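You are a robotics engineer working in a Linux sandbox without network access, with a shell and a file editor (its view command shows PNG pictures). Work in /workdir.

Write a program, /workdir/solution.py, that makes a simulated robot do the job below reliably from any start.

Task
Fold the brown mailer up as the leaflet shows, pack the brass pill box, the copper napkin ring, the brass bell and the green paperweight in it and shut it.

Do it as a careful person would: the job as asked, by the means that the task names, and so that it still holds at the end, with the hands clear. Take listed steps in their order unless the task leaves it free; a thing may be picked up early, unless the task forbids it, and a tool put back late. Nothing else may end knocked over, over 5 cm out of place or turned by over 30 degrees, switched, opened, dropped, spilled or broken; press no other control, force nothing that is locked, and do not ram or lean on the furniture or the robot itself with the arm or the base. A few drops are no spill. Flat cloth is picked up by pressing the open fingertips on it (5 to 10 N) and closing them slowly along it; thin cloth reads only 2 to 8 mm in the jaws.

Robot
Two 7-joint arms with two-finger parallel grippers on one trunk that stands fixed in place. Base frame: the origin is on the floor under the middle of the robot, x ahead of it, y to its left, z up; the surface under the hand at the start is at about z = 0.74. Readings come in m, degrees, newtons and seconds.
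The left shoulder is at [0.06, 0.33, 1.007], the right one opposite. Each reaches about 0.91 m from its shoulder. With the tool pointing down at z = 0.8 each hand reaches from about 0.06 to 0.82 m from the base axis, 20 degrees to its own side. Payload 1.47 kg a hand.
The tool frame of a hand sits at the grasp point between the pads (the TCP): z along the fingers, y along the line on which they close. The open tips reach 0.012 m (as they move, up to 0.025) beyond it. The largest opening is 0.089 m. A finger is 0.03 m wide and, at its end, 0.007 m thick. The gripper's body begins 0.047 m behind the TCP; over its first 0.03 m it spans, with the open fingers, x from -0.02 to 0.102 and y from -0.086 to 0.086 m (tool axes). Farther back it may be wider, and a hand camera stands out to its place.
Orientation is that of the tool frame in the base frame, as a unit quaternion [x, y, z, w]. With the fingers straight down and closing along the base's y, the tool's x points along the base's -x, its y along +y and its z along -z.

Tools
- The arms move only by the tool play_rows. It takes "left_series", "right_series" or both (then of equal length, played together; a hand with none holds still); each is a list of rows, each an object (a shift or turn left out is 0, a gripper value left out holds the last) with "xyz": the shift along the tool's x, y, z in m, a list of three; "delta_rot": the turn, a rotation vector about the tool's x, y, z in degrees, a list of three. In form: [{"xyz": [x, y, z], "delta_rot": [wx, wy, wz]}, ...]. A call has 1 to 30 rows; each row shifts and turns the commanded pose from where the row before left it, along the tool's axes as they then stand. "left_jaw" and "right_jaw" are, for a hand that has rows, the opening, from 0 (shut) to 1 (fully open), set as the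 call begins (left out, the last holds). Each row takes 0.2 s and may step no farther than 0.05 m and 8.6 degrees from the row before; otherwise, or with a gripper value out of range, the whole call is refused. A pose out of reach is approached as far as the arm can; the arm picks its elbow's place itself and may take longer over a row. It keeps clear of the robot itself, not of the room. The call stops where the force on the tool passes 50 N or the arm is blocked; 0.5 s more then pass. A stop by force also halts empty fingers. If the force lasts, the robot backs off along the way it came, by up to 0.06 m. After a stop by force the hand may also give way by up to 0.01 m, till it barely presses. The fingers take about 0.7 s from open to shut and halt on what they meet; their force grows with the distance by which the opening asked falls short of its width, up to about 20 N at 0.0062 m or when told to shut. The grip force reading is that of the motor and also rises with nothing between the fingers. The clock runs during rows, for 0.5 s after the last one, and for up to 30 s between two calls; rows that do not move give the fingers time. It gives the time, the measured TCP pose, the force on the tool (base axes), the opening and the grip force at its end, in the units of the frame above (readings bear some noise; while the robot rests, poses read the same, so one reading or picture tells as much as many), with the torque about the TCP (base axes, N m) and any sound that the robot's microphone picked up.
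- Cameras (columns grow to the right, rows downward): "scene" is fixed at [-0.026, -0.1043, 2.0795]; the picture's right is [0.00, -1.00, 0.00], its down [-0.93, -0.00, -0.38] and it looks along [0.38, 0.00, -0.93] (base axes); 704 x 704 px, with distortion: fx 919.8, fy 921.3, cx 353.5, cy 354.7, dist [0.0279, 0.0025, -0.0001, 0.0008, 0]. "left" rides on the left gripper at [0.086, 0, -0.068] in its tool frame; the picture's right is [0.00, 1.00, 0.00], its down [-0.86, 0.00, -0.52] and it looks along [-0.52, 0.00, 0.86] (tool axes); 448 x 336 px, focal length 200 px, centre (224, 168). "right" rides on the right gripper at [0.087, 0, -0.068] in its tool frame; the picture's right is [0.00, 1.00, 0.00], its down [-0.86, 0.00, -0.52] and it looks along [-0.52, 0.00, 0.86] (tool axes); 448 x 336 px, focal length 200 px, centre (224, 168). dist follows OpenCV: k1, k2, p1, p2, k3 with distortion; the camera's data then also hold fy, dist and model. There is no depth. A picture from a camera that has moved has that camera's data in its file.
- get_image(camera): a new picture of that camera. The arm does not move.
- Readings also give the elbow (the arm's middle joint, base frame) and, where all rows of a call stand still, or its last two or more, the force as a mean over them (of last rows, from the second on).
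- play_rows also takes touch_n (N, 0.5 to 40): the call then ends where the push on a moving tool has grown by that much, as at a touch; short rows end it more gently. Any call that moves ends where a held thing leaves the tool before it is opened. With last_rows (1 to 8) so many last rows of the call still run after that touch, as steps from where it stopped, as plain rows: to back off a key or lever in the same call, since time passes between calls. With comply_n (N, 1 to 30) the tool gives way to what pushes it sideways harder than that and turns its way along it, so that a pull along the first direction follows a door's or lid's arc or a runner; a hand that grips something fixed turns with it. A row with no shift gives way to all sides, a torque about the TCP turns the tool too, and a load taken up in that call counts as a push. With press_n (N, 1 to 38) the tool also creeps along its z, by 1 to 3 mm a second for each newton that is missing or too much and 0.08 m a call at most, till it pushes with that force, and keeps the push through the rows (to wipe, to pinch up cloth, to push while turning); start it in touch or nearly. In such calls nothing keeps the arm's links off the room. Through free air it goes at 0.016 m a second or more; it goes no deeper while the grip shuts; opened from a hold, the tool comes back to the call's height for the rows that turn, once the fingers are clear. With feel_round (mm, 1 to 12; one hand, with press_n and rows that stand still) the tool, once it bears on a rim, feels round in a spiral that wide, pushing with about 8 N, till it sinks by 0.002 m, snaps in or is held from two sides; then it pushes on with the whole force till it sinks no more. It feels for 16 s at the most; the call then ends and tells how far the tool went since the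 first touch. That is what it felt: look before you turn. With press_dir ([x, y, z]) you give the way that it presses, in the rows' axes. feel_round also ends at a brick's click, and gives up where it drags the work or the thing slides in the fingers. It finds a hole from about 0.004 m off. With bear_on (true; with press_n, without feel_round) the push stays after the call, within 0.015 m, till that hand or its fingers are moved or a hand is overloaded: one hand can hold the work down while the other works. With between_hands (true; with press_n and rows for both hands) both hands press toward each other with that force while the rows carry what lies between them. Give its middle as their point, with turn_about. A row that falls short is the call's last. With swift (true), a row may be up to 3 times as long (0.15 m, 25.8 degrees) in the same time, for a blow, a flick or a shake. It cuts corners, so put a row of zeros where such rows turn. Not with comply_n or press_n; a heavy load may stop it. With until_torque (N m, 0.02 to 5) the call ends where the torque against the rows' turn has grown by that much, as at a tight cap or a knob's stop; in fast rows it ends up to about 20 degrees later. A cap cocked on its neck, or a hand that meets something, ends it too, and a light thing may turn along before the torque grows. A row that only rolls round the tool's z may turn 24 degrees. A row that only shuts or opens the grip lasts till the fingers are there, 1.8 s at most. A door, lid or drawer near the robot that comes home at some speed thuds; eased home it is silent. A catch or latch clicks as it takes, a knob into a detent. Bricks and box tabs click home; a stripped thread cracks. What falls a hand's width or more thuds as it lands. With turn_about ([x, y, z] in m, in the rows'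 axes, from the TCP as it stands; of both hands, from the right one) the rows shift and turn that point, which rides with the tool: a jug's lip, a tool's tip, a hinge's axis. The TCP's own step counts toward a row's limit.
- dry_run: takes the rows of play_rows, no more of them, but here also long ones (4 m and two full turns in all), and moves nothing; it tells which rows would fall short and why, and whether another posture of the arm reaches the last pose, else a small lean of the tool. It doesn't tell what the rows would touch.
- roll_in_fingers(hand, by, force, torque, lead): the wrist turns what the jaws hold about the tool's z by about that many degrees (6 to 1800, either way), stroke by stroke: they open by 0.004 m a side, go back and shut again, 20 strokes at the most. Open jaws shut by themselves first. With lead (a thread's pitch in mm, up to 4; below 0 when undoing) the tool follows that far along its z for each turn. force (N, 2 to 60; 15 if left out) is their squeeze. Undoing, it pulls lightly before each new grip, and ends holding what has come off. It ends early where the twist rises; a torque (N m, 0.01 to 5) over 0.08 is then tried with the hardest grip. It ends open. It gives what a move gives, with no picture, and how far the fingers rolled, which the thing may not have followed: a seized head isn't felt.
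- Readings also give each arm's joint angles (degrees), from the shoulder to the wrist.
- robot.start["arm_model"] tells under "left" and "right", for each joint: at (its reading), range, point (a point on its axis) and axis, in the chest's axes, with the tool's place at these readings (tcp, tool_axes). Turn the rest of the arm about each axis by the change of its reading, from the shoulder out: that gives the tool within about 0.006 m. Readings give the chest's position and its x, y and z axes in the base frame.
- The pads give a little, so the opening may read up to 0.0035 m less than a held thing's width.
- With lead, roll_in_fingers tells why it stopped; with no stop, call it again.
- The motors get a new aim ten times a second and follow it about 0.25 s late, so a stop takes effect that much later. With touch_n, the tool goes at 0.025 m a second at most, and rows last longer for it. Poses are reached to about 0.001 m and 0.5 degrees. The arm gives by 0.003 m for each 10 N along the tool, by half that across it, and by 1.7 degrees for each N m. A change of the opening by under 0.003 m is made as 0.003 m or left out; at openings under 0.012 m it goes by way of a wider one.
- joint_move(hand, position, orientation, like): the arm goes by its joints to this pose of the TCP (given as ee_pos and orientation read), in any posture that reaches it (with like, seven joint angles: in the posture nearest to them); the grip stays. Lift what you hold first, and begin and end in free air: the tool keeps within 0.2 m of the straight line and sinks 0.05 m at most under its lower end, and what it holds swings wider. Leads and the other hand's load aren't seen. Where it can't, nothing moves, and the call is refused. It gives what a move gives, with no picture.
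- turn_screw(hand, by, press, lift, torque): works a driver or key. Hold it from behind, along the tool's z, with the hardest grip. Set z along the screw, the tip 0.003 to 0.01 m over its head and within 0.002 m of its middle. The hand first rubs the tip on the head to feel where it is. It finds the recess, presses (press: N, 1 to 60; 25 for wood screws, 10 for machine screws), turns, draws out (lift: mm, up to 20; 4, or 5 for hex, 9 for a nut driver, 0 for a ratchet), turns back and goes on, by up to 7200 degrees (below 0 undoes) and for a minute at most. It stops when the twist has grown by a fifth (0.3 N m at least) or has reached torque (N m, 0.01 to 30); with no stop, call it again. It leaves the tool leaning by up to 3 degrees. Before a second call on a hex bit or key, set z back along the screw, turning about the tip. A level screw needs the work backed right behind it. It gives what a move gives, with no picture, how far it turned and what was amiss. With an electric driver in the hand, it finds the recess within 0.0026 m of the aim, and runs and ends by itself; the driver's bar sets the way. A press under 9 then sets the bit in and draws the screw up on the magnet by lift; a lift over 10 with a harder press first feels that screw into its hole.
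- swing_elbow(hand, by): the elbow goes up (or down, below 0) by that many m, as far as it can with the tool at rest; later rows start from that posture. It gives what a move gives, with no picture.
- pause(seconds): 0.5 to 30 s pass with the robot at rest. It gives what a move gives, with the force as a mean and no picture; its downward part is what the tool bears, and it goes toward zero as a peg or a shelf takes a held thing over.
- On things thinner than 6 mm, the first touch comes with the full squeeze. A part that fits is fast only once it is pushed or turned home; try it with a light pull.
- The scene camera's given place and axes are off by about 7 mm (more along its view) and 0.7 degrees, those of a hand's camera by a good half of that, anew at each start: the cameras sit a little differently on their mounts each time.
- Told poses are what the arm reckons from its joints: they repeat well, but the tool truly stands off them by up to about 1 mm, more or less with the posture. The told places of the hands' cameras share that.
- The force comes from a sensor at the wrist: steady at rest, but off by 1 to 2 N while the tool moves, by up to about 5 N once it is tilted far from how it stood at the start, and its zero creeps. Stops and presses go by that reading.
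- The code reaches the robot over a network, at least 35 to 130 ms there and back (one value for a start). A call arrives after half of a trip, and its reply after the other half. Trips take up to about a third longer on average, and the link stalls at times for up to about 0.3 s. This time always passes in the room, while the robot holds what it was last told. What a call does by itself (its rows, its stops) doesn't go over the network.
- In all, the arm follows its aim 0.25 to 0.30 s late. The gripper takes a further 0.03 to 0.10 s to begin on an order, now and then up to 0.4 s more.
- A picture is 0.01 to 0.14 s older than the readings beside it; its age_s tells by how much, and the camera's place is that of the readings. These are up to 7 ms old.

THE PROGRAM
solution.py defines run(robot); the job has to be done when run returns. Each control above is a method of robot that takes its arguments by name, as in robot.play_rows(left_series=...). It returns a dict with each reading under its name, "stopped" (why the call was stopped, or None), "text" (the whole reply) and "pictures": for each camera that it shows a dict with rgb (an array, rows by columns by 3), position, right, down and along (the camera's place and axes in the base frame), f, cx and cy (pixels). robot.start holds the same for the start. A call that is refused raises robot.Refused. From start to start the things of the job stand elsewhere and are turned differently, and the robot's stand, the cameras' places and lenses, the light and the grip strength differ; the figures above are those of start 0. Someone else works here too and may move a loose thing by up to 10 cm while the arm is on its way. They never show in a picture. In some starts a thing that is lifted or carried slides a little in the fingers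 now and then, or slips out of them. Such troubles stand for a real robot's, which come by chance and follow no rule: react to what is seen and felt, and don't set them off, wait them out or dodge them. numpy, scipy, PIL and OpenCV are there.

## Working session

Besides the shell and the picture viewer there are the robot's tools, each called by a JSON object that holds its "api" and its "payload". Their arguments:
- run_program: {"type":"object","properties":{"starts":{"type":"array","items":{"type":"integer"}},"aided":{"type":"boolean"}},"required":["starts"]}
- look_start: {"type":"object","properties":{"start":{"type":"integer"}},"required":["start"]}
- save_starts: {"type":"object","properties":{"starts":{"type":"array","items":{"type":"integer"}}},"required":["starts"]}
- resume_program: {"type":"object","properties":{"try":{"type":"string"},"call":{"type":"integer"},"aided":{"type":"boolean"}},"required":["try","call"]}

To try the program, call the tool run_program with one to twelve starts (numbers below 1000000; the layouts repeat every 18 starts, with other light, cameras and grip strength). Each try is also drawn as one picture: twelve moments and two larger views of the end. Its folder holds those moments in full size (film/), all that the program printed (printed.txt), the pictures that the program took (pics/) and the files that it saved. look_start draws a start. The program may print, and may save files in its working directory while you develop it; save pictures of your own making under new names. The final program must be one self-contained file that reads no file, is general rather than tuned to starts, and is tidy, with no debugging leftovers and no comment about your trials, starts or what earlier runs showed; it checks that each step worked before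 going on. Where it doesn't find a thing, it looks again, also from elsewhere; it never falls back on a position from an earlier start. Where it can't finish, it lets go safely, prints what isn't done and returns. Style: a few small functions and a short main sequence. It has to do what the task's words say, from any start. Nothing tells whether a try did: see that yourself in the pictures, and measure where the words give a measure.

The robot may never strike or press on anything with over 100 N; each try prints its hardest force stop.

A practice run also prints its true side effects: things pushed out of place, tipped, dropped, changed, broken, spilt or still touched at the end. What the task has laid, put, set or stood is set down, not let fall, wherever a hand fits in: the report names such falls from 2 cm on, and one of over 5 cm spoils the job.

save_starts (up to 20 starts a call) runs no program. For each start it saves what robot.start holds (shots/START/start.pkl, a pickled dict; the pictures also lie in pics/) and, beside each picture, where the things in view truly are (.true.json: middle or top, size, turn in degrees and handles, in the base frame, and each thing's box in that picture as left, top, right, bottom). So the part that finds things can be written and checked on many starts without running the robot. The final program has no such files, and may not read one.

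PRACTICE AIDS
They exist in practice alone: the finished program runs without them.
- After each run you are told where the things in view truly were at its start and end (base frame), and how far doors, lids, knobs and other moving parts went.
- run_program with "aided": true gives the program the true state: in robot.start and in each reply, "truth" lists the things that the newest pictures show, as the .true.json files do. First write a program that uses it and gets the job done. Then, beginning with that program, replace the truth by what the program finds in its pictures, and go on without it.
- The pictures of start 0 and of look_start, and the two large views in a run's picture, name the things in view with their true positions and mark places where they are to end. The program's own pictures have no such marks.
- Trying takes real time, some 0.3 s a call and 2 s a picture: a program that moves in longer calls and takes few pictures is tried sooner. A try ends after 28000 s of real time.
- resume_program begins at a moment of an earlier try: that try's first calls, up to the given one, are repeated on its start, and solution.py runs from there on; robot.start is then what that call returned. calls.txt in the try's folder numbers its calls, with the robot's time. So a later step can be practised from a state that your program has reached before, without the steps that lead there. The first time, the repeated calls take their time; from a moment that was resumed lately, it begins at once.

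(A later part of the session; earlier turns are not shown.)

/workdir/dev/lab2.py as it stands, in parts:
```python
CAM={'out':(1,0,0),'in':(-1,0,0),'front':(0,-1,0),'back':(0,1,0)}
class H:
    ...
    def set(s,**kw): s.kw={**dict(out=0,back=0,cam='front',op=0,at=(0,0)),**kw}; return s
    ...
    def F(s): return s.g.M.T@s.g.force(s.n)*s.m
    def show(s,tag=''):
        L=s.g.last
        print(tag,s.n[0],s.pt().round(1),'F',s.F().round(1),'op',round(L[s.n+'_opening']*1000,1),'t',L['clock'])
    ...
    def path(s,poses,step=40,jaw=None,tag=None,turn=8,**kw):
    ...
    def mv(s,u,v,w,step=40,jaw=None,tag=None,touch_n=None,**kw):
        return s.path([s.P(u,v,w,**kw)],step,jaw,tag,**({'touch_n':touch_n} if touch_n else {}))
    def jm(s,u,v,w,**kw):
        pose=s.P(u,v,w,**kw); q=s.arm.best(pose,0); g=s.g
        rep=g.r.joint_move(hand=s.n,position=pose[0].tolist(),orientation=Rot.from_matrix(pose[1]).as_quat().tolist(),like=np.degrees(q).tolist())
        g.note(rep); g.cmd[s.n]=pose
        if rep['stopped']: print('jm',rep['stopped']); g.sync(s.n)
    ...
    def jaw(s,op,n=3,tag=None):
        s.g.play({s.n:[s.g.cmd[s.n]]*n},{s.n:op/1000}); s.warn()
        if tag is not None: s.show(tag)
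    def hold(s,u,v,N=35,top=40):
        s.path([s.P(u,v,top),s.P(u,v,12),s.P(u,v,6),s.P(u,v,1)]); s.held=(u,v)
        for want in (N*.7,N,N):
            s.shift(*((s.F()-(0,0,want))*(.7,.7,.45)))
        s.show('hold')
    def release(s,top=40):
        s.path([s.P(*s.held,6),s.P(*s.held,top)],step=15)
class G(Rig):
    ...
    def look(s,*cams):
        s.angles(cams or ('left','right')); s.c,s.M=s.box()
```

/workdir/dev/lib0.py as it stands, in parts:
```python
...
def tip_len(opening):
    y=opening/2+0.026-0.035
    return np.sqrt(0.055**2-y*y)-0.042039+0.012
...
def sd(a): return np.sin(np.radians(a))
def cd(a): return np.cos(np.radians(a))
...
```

```bash
cd /workdir; ls; ls dev runs; cat dev/lib0.py dev/kin.py dev/lab2.py dev/steps.py dev/e12.py dev/mk.sh
```

```text
dev
pics
runs
shots
solution.py
start0
dev:
e1.py
e10.py
e11.py
e12.py
e2.py
e3.py
e4.py
e5.py
e6.py
e7.py
e8.py
e9.py
geom0.py
kin.py
lab2.py
lib0.py
mk.sh
mont.py
rect.py
steps.py
top.py

runs:
002_start7
003_start7
004_start7
005_start7
006_start7
007_start7
008_start7
009_start6
010_start7
011_start7
012_start7
013_start7
014_start7
015_start7
016_start9
017_start17
import numpy as np, cv2, time, re
from scipy.spatial.transform import Rotation as Rot
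np.set_printoptions(precision=4,suppress=True,linewidth=160)
UP=np.array([0,0,1.])
def unit(v): v=np.asarray(v,float); return v/np.linalg.norm(v)
def frame(z,x):
    z=unit(z); x=np.asarray(x,float); x=unit(x-z*(x@z)); return np.column_stack([x,np.cross(z,x),z])
def tip_len(opening):
    y=opening/2+0.026-0.035
    return np.sqrt(0.055**2-y*y)-0.042039+0.012
class Rig:
    def __init__(s,robot):
        s.r=robot; s.last=robot.start; s.cmd={}; s.truth={}; s.note(robot.start)
        for h in('left','right'): s.sync(h)
    def note(s,rep):
        s.last={**s.last,**rep}
        t=rep.get('truth')
        if t:
            if isinstance(t,dict): t=t['things']
            for x in t: s.truth[x['name']]=dict(x,clock=s.last['clock'])
    def pose(s,h): return np.array(s.last[h+'_ee_pos']),Rot.from_quat(s.last[h+'_orientation']).as_matrix()
    def force(s,h): return np.array(s.last[h+'_ft_force'])
    def sync(s,h): s.cmd[h]=s.pose(h)
    def play(s,paths,jaws={},**kw):
        n=max(len(p) for p in paths.values())
        for i in range(0,n,30):
            a={}; sent={}
            for h,path in paths.items():
                path=(path+[path[-1]]*(n-len(path)))[i:i+30]
                p,R=s.cmd[h]; rows=[]
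                for q,Q in path:
                    rows.append({'xyz':(R.T@(q-p)).tolist(),'delta_rot':Rot.from_matrix(R.T@Q).as_rotvec(degrees=True).tolist()}); p,R=q,Q
                a[h+'_series']=rows; sent[h]=[s.cmd[h]]+path; s.cmd[h]=(p,R)
                if h in jaws and i==0: a[h+'_jaw']=float(np.clip(jaws[h]/0.0888,0,1))
            rep=s.r.play_rows(**a,**kw); s.note(rep)
            if rep['stopped']:
                print("   stopped:",rep["stopped"][:90]) if "as was asked" not in rep["stopped"] else 0
                m=re.search(r'row (\d+)',rep['stopped'])
                for h in paths:
                    if m and "row's line" in rep['stopped']:
                        k=int(m.group(1)); A,B=sent[h][k-1:k+1]; d=B[0]-A[0]
                        t=(s.pose(h)[0]-A[0])@d/max(d@d,1e-12)
                        s.cmd[h]=(A[0]+t*d,A[1]@Rot.from_rotvec(np.clip(t,0,1)*Rot.from_matrix(A[1].T@B[1]).as_rotvec()).as_matrix())
                    else: s.sync(h)
                return rep['stopped']
    def line(s,a,b,n):
        w=Rot.from_matrix(a[1].T@b[1]).as_rotvec()
        return [(a[0]+(b[0]-a[0])*t,a[1]@Rot.from_rotvec(w*t).as_matrix()) for t in np.arange(1,n+1)/n]
    def go(s,goals,jaws={},step=0.04,turn=8,**kw):
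        n=1
        for h,(p,R) in goals.items():
            c=s.cmd[h]
            n=max(n,int(np.ceil(np.linalg.norm(p-c[0])/step)),int(np.ceil(np.degrees(Rot.from_matrix(c[1].T@R).magnitude())/turn)))
        return s.play({h:s.line(s.cmd[h],g,n) for h,g in goals.items()},jaws,**kw)
    def pic(s,cam):
        rep=s.r.get_image(camera=cam); s.note(rep); return rep['pictures'][cam]
    def angles(s,cams=('scene',)):
        for c in cams: s.pic(c)
        now=s.last['clock']
        print('   ANG',{n.replace('brown mailer ',''):t['now'] for n,t in sorted(s.truth.items()) if 'now' in t and now-t['clock']<0.3 and abs(t['now'])>0.25},s.truth['brown mailer']['centre'],s.truth['brown mailer']['yaw'],s.truth['brown mailer']['tilt'])
    def box(s):
        m=s.truth['brown mailer']; a=np.radians(m['yaw'])
        return np.array([*m['centre'][:2],0.74]),Rot.from_euler('z',a).as_matrix()
def sd(a): return np.sin(np.radians(a))
def cd(a): return np.cos(np.radians(a))
class Lab(Rig):
    def __init__(s,robot):
        super().__init__(robot); s.c,s.M=s.box(); s.off={'left':np.zeros(3),'right':np.zeros(3)}
    def P(s,h,p,z=(0,0,-1),x=(0,-1,0),op=0,off=(0,0,0)):
        R=s.M@frame(z,x); o=np.array(off)/1000+[0,0,tip_len(op/1000)]; s.off[h]=o
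        return s.c+s.M@np.array(p)/1000-R@o,R
    def pt(s,h):
        p,R=s.pose(h); return s.M.T@(p+R@s.off[h]-s.c)*1000
    def F(s,h): return s.M.T@s.force(h)
    def show(s,h,tag=''):
        p,R=s.pose(h); print(tag,h,'pt',s.pt(h).round(1),'err',(s.M.T@(p-s.cmd[h][0])*1000).round(1),'rot',(s.M.T@Rot.from_matrix(R@s.cmd[h][1].T).as_rotvec(degrees=True)).round(1),'F',s.F(h).round(1),'op',s.last[h+'_opening'],'t',s.last['clock'])
        for l in s.last['text'].split('\n'):
            if 'reach' in l or 'sound' in l or 'hear' in l or 'click' in l: print('     !',l)
    def mv(s,h,p,z=(0,0,-1),x=(0,-1,0),op=0,off=(0,0,0),jaw=None,tag=None,**kw):
        r=s.go({h:s.P(h,p,z,x,op,off)},{} if jaw is None else {h:jaw/1000},**kw)
        if tag is not None: s.show(h,tag)
        return r
    def hold(s,h,n=15): s.play({h:[s.cmd[h]]*8},press_n=n,bear_on=True,press_dir=(s.cmd[h][1].T@-UP).tolist())
    def jaw(s,h,op,n=3): s.play({h:[s.cmd[h]]*n},{h:op/1000})
    def jm(s,h,p,z=(0,0,-1),x=(0,-1,0),op=0,off=(0,0,0),jaw=None,tag=None):
        pose=s.P(h,p,z,x,op,off)
        arm=Arm(s.r.start['arm_model'][h],np.array(s.r.start['chest position']))
        q=arm.best(pose,0)
        rep=s.r.joint_move(hand=h,position=pose[0].tolist(),orientation=Rot.from_matrix(pose[1]).as_quat().tolist(),like=np.degrees(q).tolist())
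        s.note(rep); s.cmd[h]=pose
        print('jm',h,np.degrees(q).round(),rep[h+'_joint angles'],rep['stopped'] or '')
        if rep['stopped']: s.sync(h)
        if jaw is not None: s.jaw(h,jaw)
        if tag is not None: s.show(h,tag)
    def bear(s,h,F,n=3):
        F=np.array(F,float)
        for k in range(n):
            want=F*min(1,(k+1)/2)
            e=s.M@((s.F(h)-want)*np.array([.6,.6,.4]))/1000
            p,R=s.cmd[h]; s.play({h:[(p+e,R)]})
        s.show(h,'bear')
class Arm:
    def __init__(s,model,chest):
        s.at=np.radians(model['at']); s.lim=np.radians(model['range'])
        s.pts=np.array(model['point'])+chest; s.axes=np.array(model['axis'])
        s.tcp=np.array(model['tcp'])+chest; s.R=np.array(model['tool_axes']).T
        s.K=[np.cross(np.eye(3),a) for a in s.axes]
    def fk(s,q):
        R=np.eye(3); t=np.zeros(3); P=[]; A=[]
        for p,a,K,d in zip(s.pts,s.axes,s.K,q-s.at):
            P.append(R@p+t); A.append(R@a)
            R=R@(np.eye(3)+np.sin(d)*K+(1-np.cos(d))*K@K); t=P[-1]-R@p
        return R@s.tcp+t,R@s.R,np.array(P),np.array(A)
    def ik(s,pose,q,pref,W=np.array([.3,.3,1,.1,.3,.1,.05]),n=60):
        q=q.copy()
        for i in range(n):
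            p,R,P,A=s.fk(q)
            e=np.r_[pose[0]-p,0.3*Rot.from_matrix(pose[1]@R.T).as_rotvec()]
            J=np.vstack([np.cross(A,p-P).T,0.3*A.T])
            Ji=J.T@np.linalg.inv(J@J.T+1e-5*np.eye(6))
            m=np.radians(30)
            gq=W*(pref-q)+4*(np.maximum(s.lim[:,0]+m-q,0)-np.maximum(q-s.lim[:,1]+m,0))
            d=Ji@e+(0.3 if i<n-6 else 0)*(gq-Ji@J@gq)
            q=np.clip(q+d*min(1,0.4/np.abs(d).max()),s.lim[:,0],s.lim[:,1])
        return q,np.linalg.norm(e)
    def best(s,pose,side):
        az=np.arctan2(pose[0][1]-s.pts[0][1],pose[0][0]-s.pts[0][0])*s.axes[0][2]
        pref=np.array([az+.35,-.2,-.35,2,0,1.2,0]); out=[]
        for j7 in(-2.2,0,2.2):
            q0=pref.copy(); q0[6]=j7
            q,e=s.ik(pose,q0,pref)
            margin=np.degrees(np.minimum(q-s.lim[:,0],s.lim[:,1]-q).min())
            if e<1e-3: out.append((min(margin,30)-10*abs(q[2]-pref[2]),q))
        return max(out,key=lambda o:o[0])[1] if out else None
CAM={'out':(1,0,0),'in':(-1,0,0),'front':(0,-1,0),'back':(0,1,0)}
class H:
    def __init__(s,g,name):
        s.g=g; s.n=name; s.s=1 if name=='right' else -1; s.m=np.array([s.s,1,1]); s.o=np.zeros(3)
        s.kw=dict(out=0,back=0,cam='front',op=0,at=(0,0))
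        if 'arm_model' in g.r.start: s.arm=Arm(g.r.start['arm_model'][name],np.array(g.r.start['chest position']))
    def set(s,**kw): s.kw={**dict(out=0,back=0,cam='front',op=0,at=(0,0)),**kw}; return s
    def P(s,u,v,w,**kw):
        k={**s.kw,**kw}; g=s.g
        z=-np.array([np.tan(np.radians(k['out'])),np.tan(np.radians(k['back'])),1])
        cam=CAM[k['cam']] if isinstance(k['cam'],str) else (cd(k['cam']),sd(k['cam']),0)
        R=g.M@frame(z*s.m,np.array(cam)*s.m)
        s.o=np.array([k['at'][0]/1000,s.s*k['at'][1]/1000,tip_len(k['op']/1000)])
        return g.c+g.M@(np.array([u,v,w])*s.m)/1000-R@s.o,R
    def pt(s):
        p,R=s.g.pose(s.n); return s.g.M.T@(p+R@s.o-s.g.c)*1000*s.m
    def F(s): return s.g.M.T@s.g.force(s.n)*s.m
    def show(s,tag=''):
        L=s.g.last
        print(tag,s.n[0],s.pt().round(1),'F',s.F().round(1),'op',round(L[s.n+'_opening']*1000,1),'t',L['clock'])
    def warn(s):
        for l in s.g.last['text'].split('\n'):
            if not re.match('(clock|left_|right_|chest|left joints|right joints|stop)',l): print('     !',l[-150:])
    def path(s,poses,step=40,jaw=None,tag=None,turn=8,**kw):
        g=s.g; rows=[]; c=g.cmd[s.n]
        for p in poses:
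            n=max(1,int(np.ceil(np.linalg.norm(p[0]-c[0])*1000/step)),int(np.ceil(np.degrees(Rot.from_matrix(c[1].T@p[1]).magnitude())/turn)))
            rows+=g.line(c,p,n); c=p
        r=g.play({s.n:rows},{} if jaw is None else {s.n:jaw/1000},**kw); s.warn()
        if 'out of reach' in g.last['text']: g.sync(s.n)
        if tag is not None: s.show(tag)
        return r
    def mv(s,u,v,w,step=40,jaw=None,tag=None,touch_n=None,**kw):
        return s.path([s.P(u,v,w,**kw)],step,jaw,tag,**({'touch_n':touch_n} if touch_n else {}))
    def jm(s,u,v,w,**kw):
        pose=s.P(u,v,w,**kw); q=s.arm.best(pose,0); g=s.g
        rep=g.r.joint_move(hand=s.n,position=pose[0].tolist(),orientation=Rot.from_matrix(pose[1]).as_quat().tolist(),like=np.degrees(q).tolist())
        g.note(rep); g.cmd[s.n]=pose
        if rep['stopped']: print('jm',rep['stopped']); g.sync(s.n)
    def shift(s,du,dv,dw,**kw):
        p,R=s.g.cmd[s.n]; return s.path([(p+s.g.M@(np.array([du,dv,dw])*s.m)/1000,R)],**kw)
    def jaw(s,op,n=3,tag=None):
        s.g.play({s.n:[s.g.cmd[s.n]]*n},{s.n:op/1000}); s.warn()
        if tag is not None: s.show(tag)
    def hold(s,u,v,N=35,top=40):
        s.path([s.P(u,v,top),s.P(u,v,12),s.P(u,v,6),s.P(u,v,1)]); s.held=(u,v)
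        for want in (N*.7,N,N):
            s.shift(*((s.F()-(0,0,want))*(.7,.7,.45)))
        s.show('hold')
    def release(s,top=40):
        s.path([s.P(*s.held,6),s.P(*s.held,top)],step=15)
class G(Rig):
    def __init__(s,robot):
        super().__init__(robot)
        if 'brown mailer' not in s.truth:
            for c in('left','right','scene'): s.pic(c)
        s.c,s.M=s.box(); s.L=H(s,'left'); s.R=H(s,'right')
    def look(s,*cams):
        s.angles(cams or ('left','right')); s.c,s.M=s.box()
def front_wall(g,A,B):
    A.set(out=15,cam='out').jm(40,40,90); A.jaw(0)
    B.set(cam='front',at=(-15,0),back=1,out=5).jm(25,-122,80); B.jaw(0)
    A.hold(0,42,38)
    B.mv(25,-122,8); B.mv(25,-121,-1.5,tag='table')
    B.mv(25,-105,-1.5,step=8,tag='edge')
    B.path([B.P(25,-59-r*cd(a),r*sd(a)) for a,r in ((12,46),(25,46),(40,47),(55,48))],tag='lift')
    g.look(B.n)
    B.path([B.P(25,-100,50),B.P(25,-125,45),B.P(25,-125,10)],tag='back')
    g.look(B.n)
    B.path([B.P(25,-100,12),B.P(25,-80,25)]+[B.P(25,-59-44*cd(a)-2*sd(a),1.5+44*sd(a)-2*cd(a),back=-10,out=10) for a in(90,105,120)],step=12,tag='120')
    g.look(B.n)
    for a in (126,132,138):
        B.mv(25,-59-44*cd(a)-2*sd(a),1.5+44*sd(a)-2*cd(a),back=-10,out=10,tag=a); g.look(B.n)
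    B.path([B.P(25,-60,48),B.P(25,-95,50),B.P(25,-100,90)],step=20)
    g.look(B.n)
    A.release()
def wing(g,A,B):
    B.set(cam='out',at=(-15,0),out=-1).jm(140,188,100)
    A.set(out=15,cam='out'); A.hold(20,180,30)
    B.mv(136,188,8); B.mv(135,188,-1.5,tag='table')
    B.mv(122,188,-1.5,step=8,tag='edge')
    B.path([B.P(82+r*cd(a),188,r*sd(a)) for a,r in ((12,40),(25,40),(40,41),(52,42))],tag='lift')
    g.look(B.n)
    B.path([B.P(120,188,45),B.P(145,188,45)],tag='back')
    g.look(B.n)
    A.release()
def run(robot):
    g=G(robot)
    front_wall(g,g.R,g.L)
    wing(g,g.R,g.L)
cat dev/lib0.py dev/kin.py dev/lab2.py dev/steps.py dev/$1.py > solution.py
```

View /workdir/start0/pics/000_scene.png

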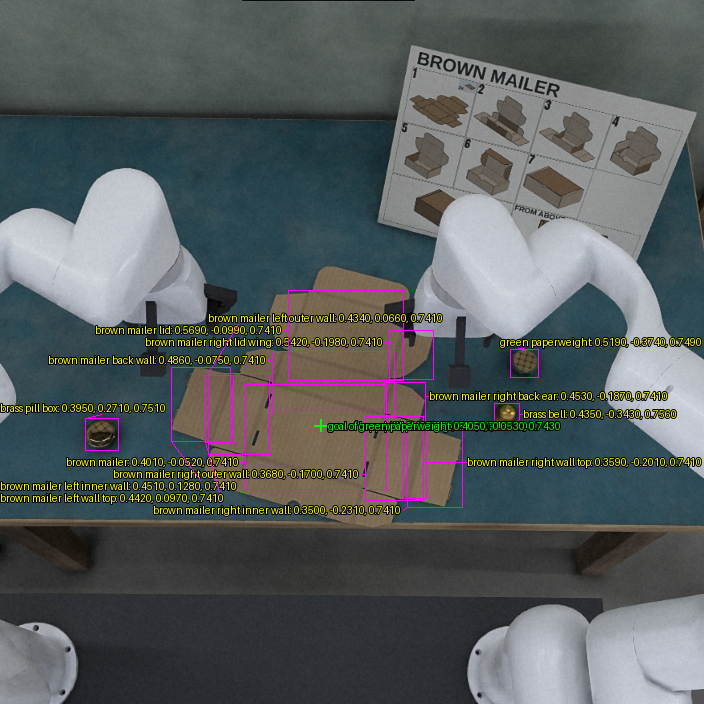

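```bash
cd /workdir; cat > dev/steps.py <<'EOF'
def pry(g,B,hinge,d,r,push=10,to=52):
    """hinge point (u,v); d outward unit dir; r panel length"""
    hinge=np.array(hinge,float); d=np.array(d,float)
    P=lambda e,w: B.P(*(hinge+d*e),w)
    B.path([P(r+7,25),P(r+7,8),P(r+6,-1.5)])
    e=r-4; B.path([P(e,-1.5)],step=6)
    for i in range(3):
        f=B.F()[:2]@d
        if abs(f-push)<1.5: break
        e-=np.clip((push-f)*.7,-4,5); B.path([P(e,-1.5)])
    B.show('edge %.1f'%(r-e))
    B.path([P((e+k)*cd(a),(e+k)*sd(a)) for a,k in ((12,0),(25,0),(40,1),(to,2))],tag='lift')
def front_wall(g,A,B):
    A.set(out=15,cam='out').jm(40,40,90); A.jaw(0)
    B.set(cam='front',at=(-15,0),back=1,out=5).jm(25,-122,80); B.jaw(0)
    A.hold(-5,35,27)
    pry(g,B,(22,-59),(0,-1),56.3,11)
    g.look(B.n)
    B.path([B.P(25,-100,50),B.P(25,-125,45),B.P(25,-125,10)],tag='back')
    B.path([B.P(25,-100,12),B.P(25,-80,25)]+[B.P(25,-59-44*cd(a)-2*sd(a),1.5+44*sd(a)-2*cd(a),back=-10,out=10) for a in(90,105,120)],step=12,tag='120')
    for a in (135,145,155):
        B.mv(25,-59-44*cd(a)-2*sd(a),1.5+44*sd(a)-2*cd(a),back=-10,out=10,tag=a); g.look(B.n)
    B.path([B.P(25,-60,48),B.P(25,-95,50),B.P(25,-100,90)],step=20)
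    g.look(B.n)
    A.release()
def wing(g,A,B):
    B.set(cam='out',at=(-15,0),out=-1).jm(140,188,100)
    A.set(out=15,cam='out'); A.hold(20,180,25)
    pry(g,B,(82,188),(1,0),48,9,60)
    g.look(B.n)
    B.path([B.P(120,188,45),B.P(145,188,45)],tag='back')
    g.look(B.n)
    A.release()
def raise_lid(g,A,B):
    A.hold(30,-5,20)
    B.set(cam='back',out=42); B.path([B.P(150,188,40),B.P(140,188,6),B.P(110,188,6)],tag='under')
    g.look(B.n,'scene')
    B.path([B.P(105,59+125*cd(a)+15*sd(a),6+125*sd(a),back=a*.2) for a in range(10,91,10)],tag='up')
    g.look(B.n,'scene')
    B.path([B.P(105,59+125*cd(a)+15*sd(a),6+125*sd(a),back=a*.2) for a in (70,50,35)]+[B.P(170,180,80)],tag='down')
    g.look(B.n,'scene')
    A.release(80)
EOF
cat > dev/e13.py <<'EOF'
def run(robot):
    g=G(robot)
    front_wall(g,g.R,g.L)
    wing(g,g.R,g.L)
    raise_lid(g,g.R,g.L)
EOF
sh dev/mk.sh e13
```

```text
(no output)
```

{"api": "run_program", "payload": {"starts": [17], "aided": true}}

```text
start 17: the program ran to its end; ended at 62 s after 50 calls; force stops 0; side effects: none; picture: runs/018_start17/film.png
truly, at the start (base frame, m): brown mailer middle [0.475, -0.036, 0.741], turned -85.0 degrees; brass pill box middle [0.407, 0.306, 0.751], turned 72.0 degrees; brown mailer inside top [0.479, -0.036, 0.743], turned -85.0 degrees; copper napkin ring middle [0.607, 0.298, 0.753], turned 92.0 degrees; brass bell middle [0.394, -0.298, 0.756], turned -61.0 degrees; green paperweight middle [0.634, -0.183, 0.749], turned 23.0 degrees; brown mailer left inner wall middle [0.459, 0.15, 0.741], turned to 0.0 degrees (shut 90.0, open 0.0); brown mailer left wall top middle [0.461, 0.118, 0.741], turned to 0.0 degrees (shut 90.0, open 0.0); brown mailer left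 outer wall middle [0.464, 0.086, 0.741], turned to -0.0 degrees (shut 90.0, open 0.0); brown mailer left back ear middle [0.551, 0.087, 0.741], turned to 0.0 degrees (shut 90.0, open 0.0); brown mailer left front ear middle [0.378, 0.072, 0.741], turned to -0.0 degrees (shut 90.0, open 0.0); brown mailer right front ear middle [0.398, -0.16, 0.741], turned to -0.0 degrees (shut 90.0, open 0.0); brown mailer right wall top middle [0.488, -0.191, 0.741], turned to 0.0 degrees (shut 90.0, open 0.0); brown mailer right inner wall middle [0.491, -0.222, 0.741], turned to 0.0 degrees (shut 90.0, open 0.0); brown mailer right outer wall middle [0.485, -0.159, 0.741], turned to -0.0 degrees (shut 90.0, open 0.0); brown mailer left lid wing middle [0.641, 0.082, 0.741], turned to 0.0 degrees (shut 90.0, open 0.0)
truly, at the end (base frame, m): brown mailer middle [0.476, -0.037, 0.742], turned -87.0 degrees; brass pill box middle [0.407, 0.306, 0.751], turned 72.0 degrees; brown mailer inside top [0.48, -0.037, 0.743], turned -87.0 degrees; copper napkin ring middle [0.607, 0.298, 0.753], turned 92.0 degrees; brass bell middle [0.394, -0.298, 0.756], turned -61.0 degrees; green paperweight middle [0.634, -0.183, 0.749], turned 23.0 degrees; brown mailer left lid wing middle [0.646, 0.073, 0.752], turned to 28.6 degrees (shut 90.0, open 0.0); brown mailer right outer wall middle [0.483, -0.159, 0.742], turned to 0.0 degrees (shut 90.0, open 0.0); brown mailer front wall middle [0.389, -0.042, 0.742], turned to 0.4 degrees (shut 90.0, open 0.0); brown mailer back wall middle [0.564, -0.032, 0.742], turned to 0.2 degrees (shut 90.0, open 0.0); brown mailer left back ear middle [0.557, 0.083, 0.742], turned to 0.0 degrees (shut 90.0, open 0.0); brown mailer right front ear middle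 [0.396, -0.158, 0.742], turned to 0.0 degrees (shut 90.0, open 0.0); brown mailer right wall top middle [0.484, -0.192, 0.742], turned to -0.0 degrees (shut 90.0, open 0.0); brown mailer right back ear middle [0.569, -0.148, 0.742], turned to 0.0 degrees (shut 90.0, open 0.0); brown mailer right inner wall middle [0.486, -0.224, 0.742], turned to -0.0 degrees (shut 90.0, open 0.0); brown mailer left outer wall middle [0.47, 0.085, 0.742], turned to 0.0 degrees (shut 90.0, open 0.0)
truly, parts that move: brown mailer left inner wall turns from 90 (shut) to 0 (open) degrees: 0 at the start, 0 to 0 on the way, -0 at the end; brown mailer left wall top turns from 90 (shut) to 0 (open) degrees: 0 at the start, 0 to 0 on the way, 0 at the end; brown mailer left outer wall turns from 90 (shut) to 0 (open) degrees: -0 at the start, -0 to -0 on the way, 0 at the end; brown mailer left back ear turns from 90 (shut) to 0 (open) degrees: 0 at the start, 0 to 0 on the way, 0 at the end; brown mailer left front ear turns from 90 (shut) to 0 (open) degrees: -0 at the start, -0 to -0 on the way, 0 at the end; brown mailer right front ear turns from 90 (shut) to 0 (open) degrees: -0 at the start, -0 to -0 on the way, 0 at the end; brown mailer right wall top turns from 90 (shut) to 0 (open) degrees: 0 at the start, 0 to 0 on the way, -0 at the end; brown mailer right inner wall turns from 90 (shut) to 0 (open) degrees: 0 at the start, 0 to 0 on the way, -0 at the end
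hold r [-5.8 36.   6.6] F [-1.   1.  22.9] op 0.0 t 15.1
edge 4.0 l [  22.  -116.8    0.6] F [  1.7 -10.7   8.4] op 0.0 t 17.5
lift l [ 21.7 -92.   43.5] F [ 0.  -0.1  0. ] op 0.0 t 19.7
   ANG {'front wall': 0.4} [0.476, -0.036, 0.741] -86.0 0
back l [  24.5 -124.7   10.4] F [-0.  0.  0.] op 0.0 t 20.9
120 l [ 23.6 -38.7  41.3] F [-0.   0.2 -0.1] op 0.0 t 23.3
135 l [ 24.1 -29.1  34.5] F [-0.2 -0.1 -0.2] op 0.0 t 24.1
   ANG {'front wall': 0.4} [0.476, -0.036, 0.741] -86.0 0
145 l [ 24.4 -23.7  29.1] F [-0.2  0.1  0. ] op 0.0 t 24.9
   ANG {'front wall': 0.4} [0.476, -0.036, 0.741] -86.0 0
155 l [ 24.  -20.3  21.9] F [-0.   0.1 -0.1] op 0.0 t 25.8
   ANG {'front wall': 0.4} [0.476, -0.036, 0.741] -86.0 0
   ANG {'front wall': 0.4} [0.476, -0.036, 0.741] -86.0 0
hold r [ 20.6 181.7   6.5] F [ 0.8 -2.1 21.7] op 0.0 t 39.8
edge 5.1 l [130.9 189.    0.2] F [ 8.4 -3.4  6.3] op 0.0 t 43.0
lift l [108.6 189.2  42.2] F [ 6.3 -3.2  7.2] op 0.0 t 44.4
   ANG {'left lid wing': 58.0} [0.476, -0.036, 0.742] -86.0 0
back l [144.4 187.6  45.4] F [ 0.2 -0.1  0.1] op 0.0 t 45.6
   ANG {'left lid wing': 25.6} [0.476, -0.036, 0.742] -86.0 0
hold r [28.9 -4.3  6.6] F [-0.8  3.2 14.9] op 0.0 t 51.9
under l [109.9 187.8   6.1] F [ 0.8 -0.  -0.9] op 0.0 t 55.7
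   ANG {'back wall': 0.5, 'front wall': 0.4, 'left lid wing': 43.0} [0.476, -0.036, 0.741] -86.0 0
up l [104.7  73.5 130.8] F [-0.1 -0.1 -0.6] op 0.0 t 58.2
   ANG {'front wall': 0.4} [0.477, -0.037, 0.741] -87.0 0
down l [169.4 180.2  80. ] F [-0.3 -0.1 -0.4] op 0.0 t 60.3
   ANG {'front wall': 0.4, 'left lid wing': 28.6} [0.477, -0.037, 0.741] -87.0 0
```

```bash
cd /workdir; python3 - <<'EOF'
s=open('dev/lab2.py').read()
s=s.replace("""        cam=CAM[k['cam']] if isinstance(k['cam'],str) else (cd(k['cam']),sd(k['cam']),0)
""","""        if k.get('ax') is not None: z=-np.array(k['ax'],float)
        cam=CAM[k['cam']] if isinstance(k['cam'],str) else k['cam'] if np.ndim(k['cam']) else (cd(k['cam']),sd(k['cam']),0)
""")
s=s.replace("""        s.o=np.array([k['at'][0]/1000,s.s*k['at'][1]/1000,tip_len(k['op']/1000)])
""","""        s.o=np.array([k['at'][0]/1000,s.s*k['at'][1]/1000,tip_len(k['op']/1000)])
        if k.get('pad') is not None: s.o[1]+=np.sign(R[:,1]@g.M@(np.array([*k['pad'],0])*s.m))*k['op']/2000
""")
s=s.replace("for want in (N*.7,N,N):","for want in (N*.9,N,N):").replace("(.7,.7,.45)","(.6,.6,.5)")
open('dev/lab2.py','w').write(s)
EOF
cat > dev/steps.py <<'EOF'
def pry(g,B,hinge,d,r,dig=8,to=40):
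    """hinge point (u,v); d outward unit dir; r panel length"""
    hinge=np.array(hinge,float); d=np.array(d,float)
    P=lambda e,w: B.P(*(hinge+d*e),w)
    B.path([P(r+7,25),P(r+7,8),P(r+6,-.5)],tag='table')
    e=r-dig; B.path([P(e,-.5)],step=6,tag='edge')
    B.path([P((e+k)*cd(a),(e+k)*sd(a)) for a,k in ((12,0),(25,1),(to,3))],tag='lift')
def front_wall(g,A,B):
    A.set(out=15,cam='out').jm(40,50,90); A.jaw(0)
    B.set(cam='front',at=(-15,0),back=0,out=5).jm(25,-122,80); B.jaw(0)
    A.hold(-5,35,28)
    pry(g,B,(22,-59),(0,-1),57.5,9,50)
    g.look(B.n)
    B.path([B.P(25,-85,38)]+[B.P(25,-59-44*cd(a)-2*sd(a),1.5+44*sd(a)-2*cd(a),back=-10,out=10) for a in(90,105,120)],step=12,tag='120')
    for a in (135,145,155):
        B.mv(25,-59-44*cd(a)-2*sd(a),1.5+44*sd(a)-2*cd(a),back=-10,out=10,tag=a); g.look(B.n)
    B.path([B.P(25,-60,48),B.P(25,-95,50),B.P(25,-100,90)],step=20)
    g.look(B.n)
    A.release()
def wing_pose(B,th,al,be,s=129,e=22,op=3):
    t=np.array([0,cd(th),sd(th)]); n=np.array([0,-sd(th),cd(th)]); d=np.array([cd(al),0,0])+sd(al)*n
    return B.P(*(np.array([82,59,1.5])+s*t+e*d),ax=cd(be)*d+sd(be)*t,cam=t,op=op,pad=None)
def wing(g,A,B):
    B.set(cam='back',op=70,pad=(1,0),out=4).jm(140,188,100); B.jaw(70)
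    A.set(out=20,cam='out'); A.hold(40,186,26)
    pry(g,B,(82,188),(1,0),48,8,40)
    g.look(B.n)
    B.path([B.P(100,188,28),B.P(84,188,24)],tag='up',step=12)
    g.look(B.n)
    for op in (50,30,10):
        B.path([B.P(84,188,24,op=op,out=0,back=25*(70-op)/60)],jaw=op)
    B.path([wing_pose(B,0,90,25)]*2,jaw=0,tag='pinch')
    g.look(B.n)
    A.release(60)
def raise_lid(g,A,B):
    A.set(out=30,cam='out'); A.mv(80,50,80); A.hold(125,-10,26)
    for th0 in (0,30,60,90):
        B.path([wing_pose(B,th,max(0,90-th*1.0),25) for th in (th0+10,th0+20,th0+30)],tag=th0+30); A.show()
        print(g.last[B.n+'_joint angles'])
        g.look(B.n,A.n)
    B.path([wing_pose(B,130,0,25)],tag=130);g.look(B.n,A.n)
    B.path([wing_pose(B,th,max(0,100-th),25) for th in range(120,59,-10)],tag='back')
    B.jaw(20); B.path([wing_pose(B,60,40,25,e=80)])
    g.look(B.n,A.n,'scene')
    A.release(80)
EOF
sh dev/mk.sh e13
```

```text
(no output)
```

{"api": "run_program", "payload": {"starts": [17], "aided": true}}

```text
start 17: the program ran to its end; ended at 72 s after 67 calls; force stops 0; side effects: none; picture: runs/019_start17/film.png
truly, at the start (base frame, m): brown mailer middle [0.475, -0.036, 0.741], turned -85.0 degrees; brass pill box middle [0.407, 0.306, 0.751], turned 72.0 degrees; brown mailer inside top [0.479, -0.036, 0.743], turned -85.0 degrees; copper napkin ring middle [0.607, 0.298, 0.753], turned 92.0 degrees; brass bell middle [0.394, -0.298, 0.756], turned -61.0 degrees; green paperweight middle [0.634, -0.183, 0.749], turned 23.0 degrees; brown mailer left inner wall middle [0.459, 0.15, 0.741], turned to 0.0 degrees (shut 90.0, open 0.0); brown mailer left wall top middle [0.461, 0.118, 0.741], turned to 0.0 degrees (shut 90.0, open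 0.0); brown mailer left outer wall middle [0.464, 0.086, 0.741], turned to -0.0 degrees (shut 90.0, open 0.0); brown mailer left back ear middle [0.551, 0.087, 0.741], turned to 0.0 degrees (shut 90.0, open 0.0); brown mailer left front ear middle [0.378, 0.072, 0.741], turned to -0.0 degrees (shut 90.0, open 0.0); brown mailer right front ear middle [0.398, -0.16, 0.741], turned to -0.0 degrees (shut 90.0, open 0.0); brown mailer right wall top middle [0.488, -0.191, 0.741], turned to 0.0 degrees (shut 90.0, open 0.0); brown mailer right inner wall middle [0.491, -0.222, 0.741], turned to 0.0 degrees (shut 90.0, open 0.0); brown mailer right outer wall middle [0.485, -0.159, 0.741], turned to -0.0 degrees (shut 90.0, open 0.0); brown mailer left lid wing middle [0.641, 0.082, 0.741], turned to 0.0 degrees (shut 90.0, open 0.0)
truly, at the end (base frame, m): brown mailer middle [0.48, -0.069, 0.742], turned -85.0 degrees; brass pill box middle [0.407, 0.306, 0.751], turned 72.0 degrees; brown mailer inside top [0.484, -0.069, 0.743], turned -85.0 degrees; copper napkin ring middle [0.607, 0.298, 0.753], turned 92.0 degrees; brass bell middle [0.394, -0.298, 0.756], turned -61.0 degrees; green paperweight middle [0.632, -0.186, 0.749], turned 20.0 degrees; brown mailer left lid wing middle [0.582, 0.04, 0.846], turned to 34.3 degrees (shut 90.0, open 0.0); brown mailer right outer wall middle [0.491, -0.191, 0.742], turned to 0.0 degrees (shut 90.0, open 0.0); brown mailer right wall top middle [0.494, -0.223, 0.742], turned to 0.6 degrees (shut 90.0, open 0.0); brown mailer right back ear middle [0.564, -0.178, 0.765], turned to -0.8 degrees (shut 90.0, open 0.0); brown mailer right inner wall middle [0.497, -0.255, 0.742], turned to -0.0 degrees (shut 90.0, open 0.0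); brown mailer right front ear middle [0.404, -0.192, 0.742], turned to 1.3 degrees (shut 90.0, open 0.0); brown mailer left back ear middle [0.543, 0.053, 0.765], turned to 0.1 degrees (shut 90.0, open 0.0); brown mailer right lid wing middle [0.617, -0.159, 0.835], turned to -24.2 degrees (shut 90.0, open 0.0); brown mailer left wall top middle [0.466, 0.085, 0.741], turned to 0.0 degrees (shut 90.0, open 0.0); brown mailer left inner wall middle [0.464, 0.117, 0.742], turned to 0.0 degrees (shut 90.0, open 0.0)
truly, parts that move: brown mailer left inner wall turns from 90 (shut) to 0 (open) degrees: 0 at the start, 0 to 0 on the way, 0 at the end; brown mailer left wall top turns from 90 (shut) to 0 (open) degrees: 0 at the start, 0 to 0 on the way, 0 at the end; brown mailer left outer wall turns from 90 (shut) to 0 (open) degrees: -0 at the start, -0 to -0 on the way, 0 at the end; brown mailer left back ear turns from 90 (shut) to 0 (open) degrees: 0 at the start, 0 to 0.1 on the way, 0.1 at the end; brown mailer left front ear turns from 90 (shut) to 0 (open) degrees: -0 at the start, -0 to -0 on the way, 0 at the end; brown mailer right front ear turns from 90 (shut) to 0 (open) degrees: -0 at the start, -0 to 6.1 on the way, 1.3 at the end; brown mailer right wall top turns from 90 (shut) to 0 (open) degrees: 0 at the start, 0 to 0.6 on the way, 0.6 at the end; brown mailer right inner wall turns from 90 (shut) to 0 (open) degrees: 0 at the start, 0 to 0 on the way, -0 at the end
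1.3 191.3  45.2] F [12.4 -7.2 27.3] op 75.7 t 41.4
   ANG {'left lid wing': 70.0} [0.482, -0.035, 0.742] -87.0 0
     ! left hand out of reach, approached as far as the arm can: row 2 (row 2: the arm is stretched; short by 0.005 m and 4.0 degrees)
     ! left hand out of reach, approached as far as the arm can: row 1 (row 1: the arm is stretched; short by 0.008 m and 7.0 degrees)
     ! left hand out of reach, approached as far as the arm can: row 1 (row 1: the arm is stretched; short by 0.009 m and 6.0 degrees)
pinch l [ 76.7 188.1  26.3] F [15.3  1.4  6. ] op 4.3 t 46.4
   ANG {'left lid wing': 95.3} [0.482, -0.035, 0.742] -88.0 0
hold r [125.4  -9.1  10.2] F [ 0.2 -1.8 25.7] op 0.0 t 54.0
30 l [ 79.9 161.1  81.3] F [-4.5  2.9 -0.6] op 3.5 t 55.8
 r [124.2  -9.6  10.2] F [-0.9 -1.2 25.6] op 0.0 t 55.8
[12.3, 33.4, 7.0, 97.8, 35.4, 41.7, -18.7]
   ANG {'back wall': 12.5, 'left lid wing': 50.6, 'lid': 12.2, 'right back ear': 5.3, 'right front ear': 6.1, 'right outer wall': 6.4, 'tuck flap': 0.7} [0.478, -0.053, 0.752] -85.0 6
60 l [ 99.4 119.  119.8] F [5.7 6.4 3.7] op 3.2 t 57.6
 r [106.1 -11.   10.1] F [-0.2 -3.2 26.8] op 0.0 t 57.6
[-11.5, 21.0, 29.4, 122.0, 84.0, 34.0, -96.7]
   ANG {'back wall': 49.5, 'left lid wing': 29.3, 'lid': 9.1, 'right back ear': -0.4, 'right front ear': 2.6, 'right outer wall': 2.8, 'tuck flap': 0.7} [0.476, -0.053, 0.746] -84.0 3
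90 l [103.6  62.6 130.9] F [10.3  3.4  7.7] op 3.2 t 59.5
 r [106.2 -10.9  10.1] F [-0.1 -2.9 26.1] op 0.0 t 59.5
[-19.6, 20.3, 29.6, 127.7, 82.8, 54.7, -141.8]
   ANG {'back wall': 85.6, 'left lid wing': 1.9, 'lid': 4.9, 'right back ear': -0.8, 'right front ear': 1.4, 'right lid wing': 1.3, 'right outer wall': 1.0, 'tuck flap': 0.7} [0.476, -0.053, 0.743] -84.0 1
120 l [102.5  -2.5 113.5] F [12.5  2.9  6.1] op 3.2 t 62.8
 r [107.9 -11.1  10. ] F [ 2.4 -4.9 26.5] op 0.0 t 62.8
[-68.8, 77.9, 79.6, 156.0, 14.6, -16.6, -136.3]
   ANG {'left lid wing': 3.4, 'right back ear': -0.8, 'right front ear': 1.4, 'right lid wing': -30.4, 'right outer wall': 0.7} [0.477, -0.054, 0.743] -85.0 1
130 l [103.  -22.6 101.3] F [15.8 -0.1  6.4] op 2.9 t 63.9
   ANG {'left lid wing': 2.6, 'right back ear': -0.8, 'right front ear': 1.4, 'right lid wing': -53.6, 'right outer wall': 0.7} [0.477, -0.055, 0.743] -85.0 1
back l [ 95.7 113.2 120.5] F [6.4 3.9 5.2] op 2.9 t 67.4
   ANG {'back wall': 59.5, 'left lid wing': 34.4, 'right back ear': -0.8, 'right front ear': 1.4, 'right lid wing': -24.2} [0.48, -0.057, 0.742] -86.0 0
```

```bash
cd /workdir; cat runs/019*/printed.txt | head -30
```

```text
hold r [-6.3 35.9  6.7] F [ 0.4 -2.5 27.9] op 0.0 t 14.3
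table l [  21.7 -123.4    0.7] F [ 0.9 -1.3  3.5] op 0.0 t 15.7
edge l [  21.8 -116.1    0.6] F [  3.2 -14.    7.5] op 0.0 t 16.9
lift l [ 22.5 -92.2  39.7] F [-0.   0.   0.1] op 0.0 t 18.1
   ANG {} [0.478, -0.036, 0.741] -86.0 0
120 l [ 25.  -39.   40.3] F [-0.   0.  -0.1] op 0.0 t 19.7
135 l [ 25.1 -28.9  33.8] F [-0.1  0.1 -0.1] op 0.0 t 20.5
   ANG {} [0.478, -0.036, 0.741] -86.0 0
145 l [ 25.3 -24.8  28.4] F [-0.   0.1  0.3] op 0.0 t 21.4
   ANG {} [0.478, -0.036, 0.741] -86.0 0
155 l [ 25.3 -20.3  22.3] F [-0.1 -0.1 -0.2] op 0.0 t 22.2
   ANG {} [0.478, -0.036, 0.741] -86.0 0
   ANG {} [0.478, -0.036, 0.741] -86.0 0
hold r [ 40.1 188.3   7.8] F [ 0.5 -2.  24. ] op 0.0 t 36.1
table l [135.4 187.9   0.7] F [-0.2 -0.6  2.9] op 70.5 t 37.5
edge l [129.5 187.8   0.2] F [ 8.8 -3.6  4.6] op 71.9 t 38.7
lift l [120.7 187.8  28.2] F [ 6.5 -1.7  2.5] op 71.6 t 39.9
   ANG {'left lid wing': 34.9} [0.479, -0.036, 0.742] -86.0 0
up l [ 91.3 191.3  45.2] F [12.4 -7.2 27.3] op 75.7 t 41.4
   ANG {'left lid wing': 70.0} [0.482, -0.035, 0.742] -87.0 0
     ! left hand out of reach, approached as far as the arm can: row 2 (row 2: the arm is stretched; short by 0.005 m and 4.0 degrees)
     ! left hand out of reach, approached as far as the arm can: row 1 (row 1: the arm is stretched; short by 0.008 m and 7.0 degrees)
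     ! left hand out of reach, approached as far as the arm can: row 1 (row 1: the arm is stretched; short by 0.009 m and 6.0 degrees)
pinch l [ 76.7 188.1  26.3] F [15.3  1.4  6. ] op 4.3 t 46.4
   ANG {'left lid wing': 95.3} [0.482, -0.035, 0.742] -88.0 0
hold r [125.4  -9.1  10.2] F [ 0.2 -1.8 25.7] op 0.0 t 54.0
30 l [ 79.9 161.1  81.3] F [-4.5  2.9 -0.6] op 3.5 t 55.8
 r [124.2  -9.6  10.2] F [-0.9 -1.2 25.6] op 0.0 t 55.8
[12.3, 33.4, 7.0, 97.8, 35.4, 41.7, -18.7]
   ANG {'back wall': 12.5, 'left lid wing': 50.6, 'lid': 12.2, 'right back ear': 5.3, 'right front ear': 6.1, 'right outer wall': 6.4, 'tuck flap': 0.7} [0.478, -0.053, 0.752] -85.0 6
```

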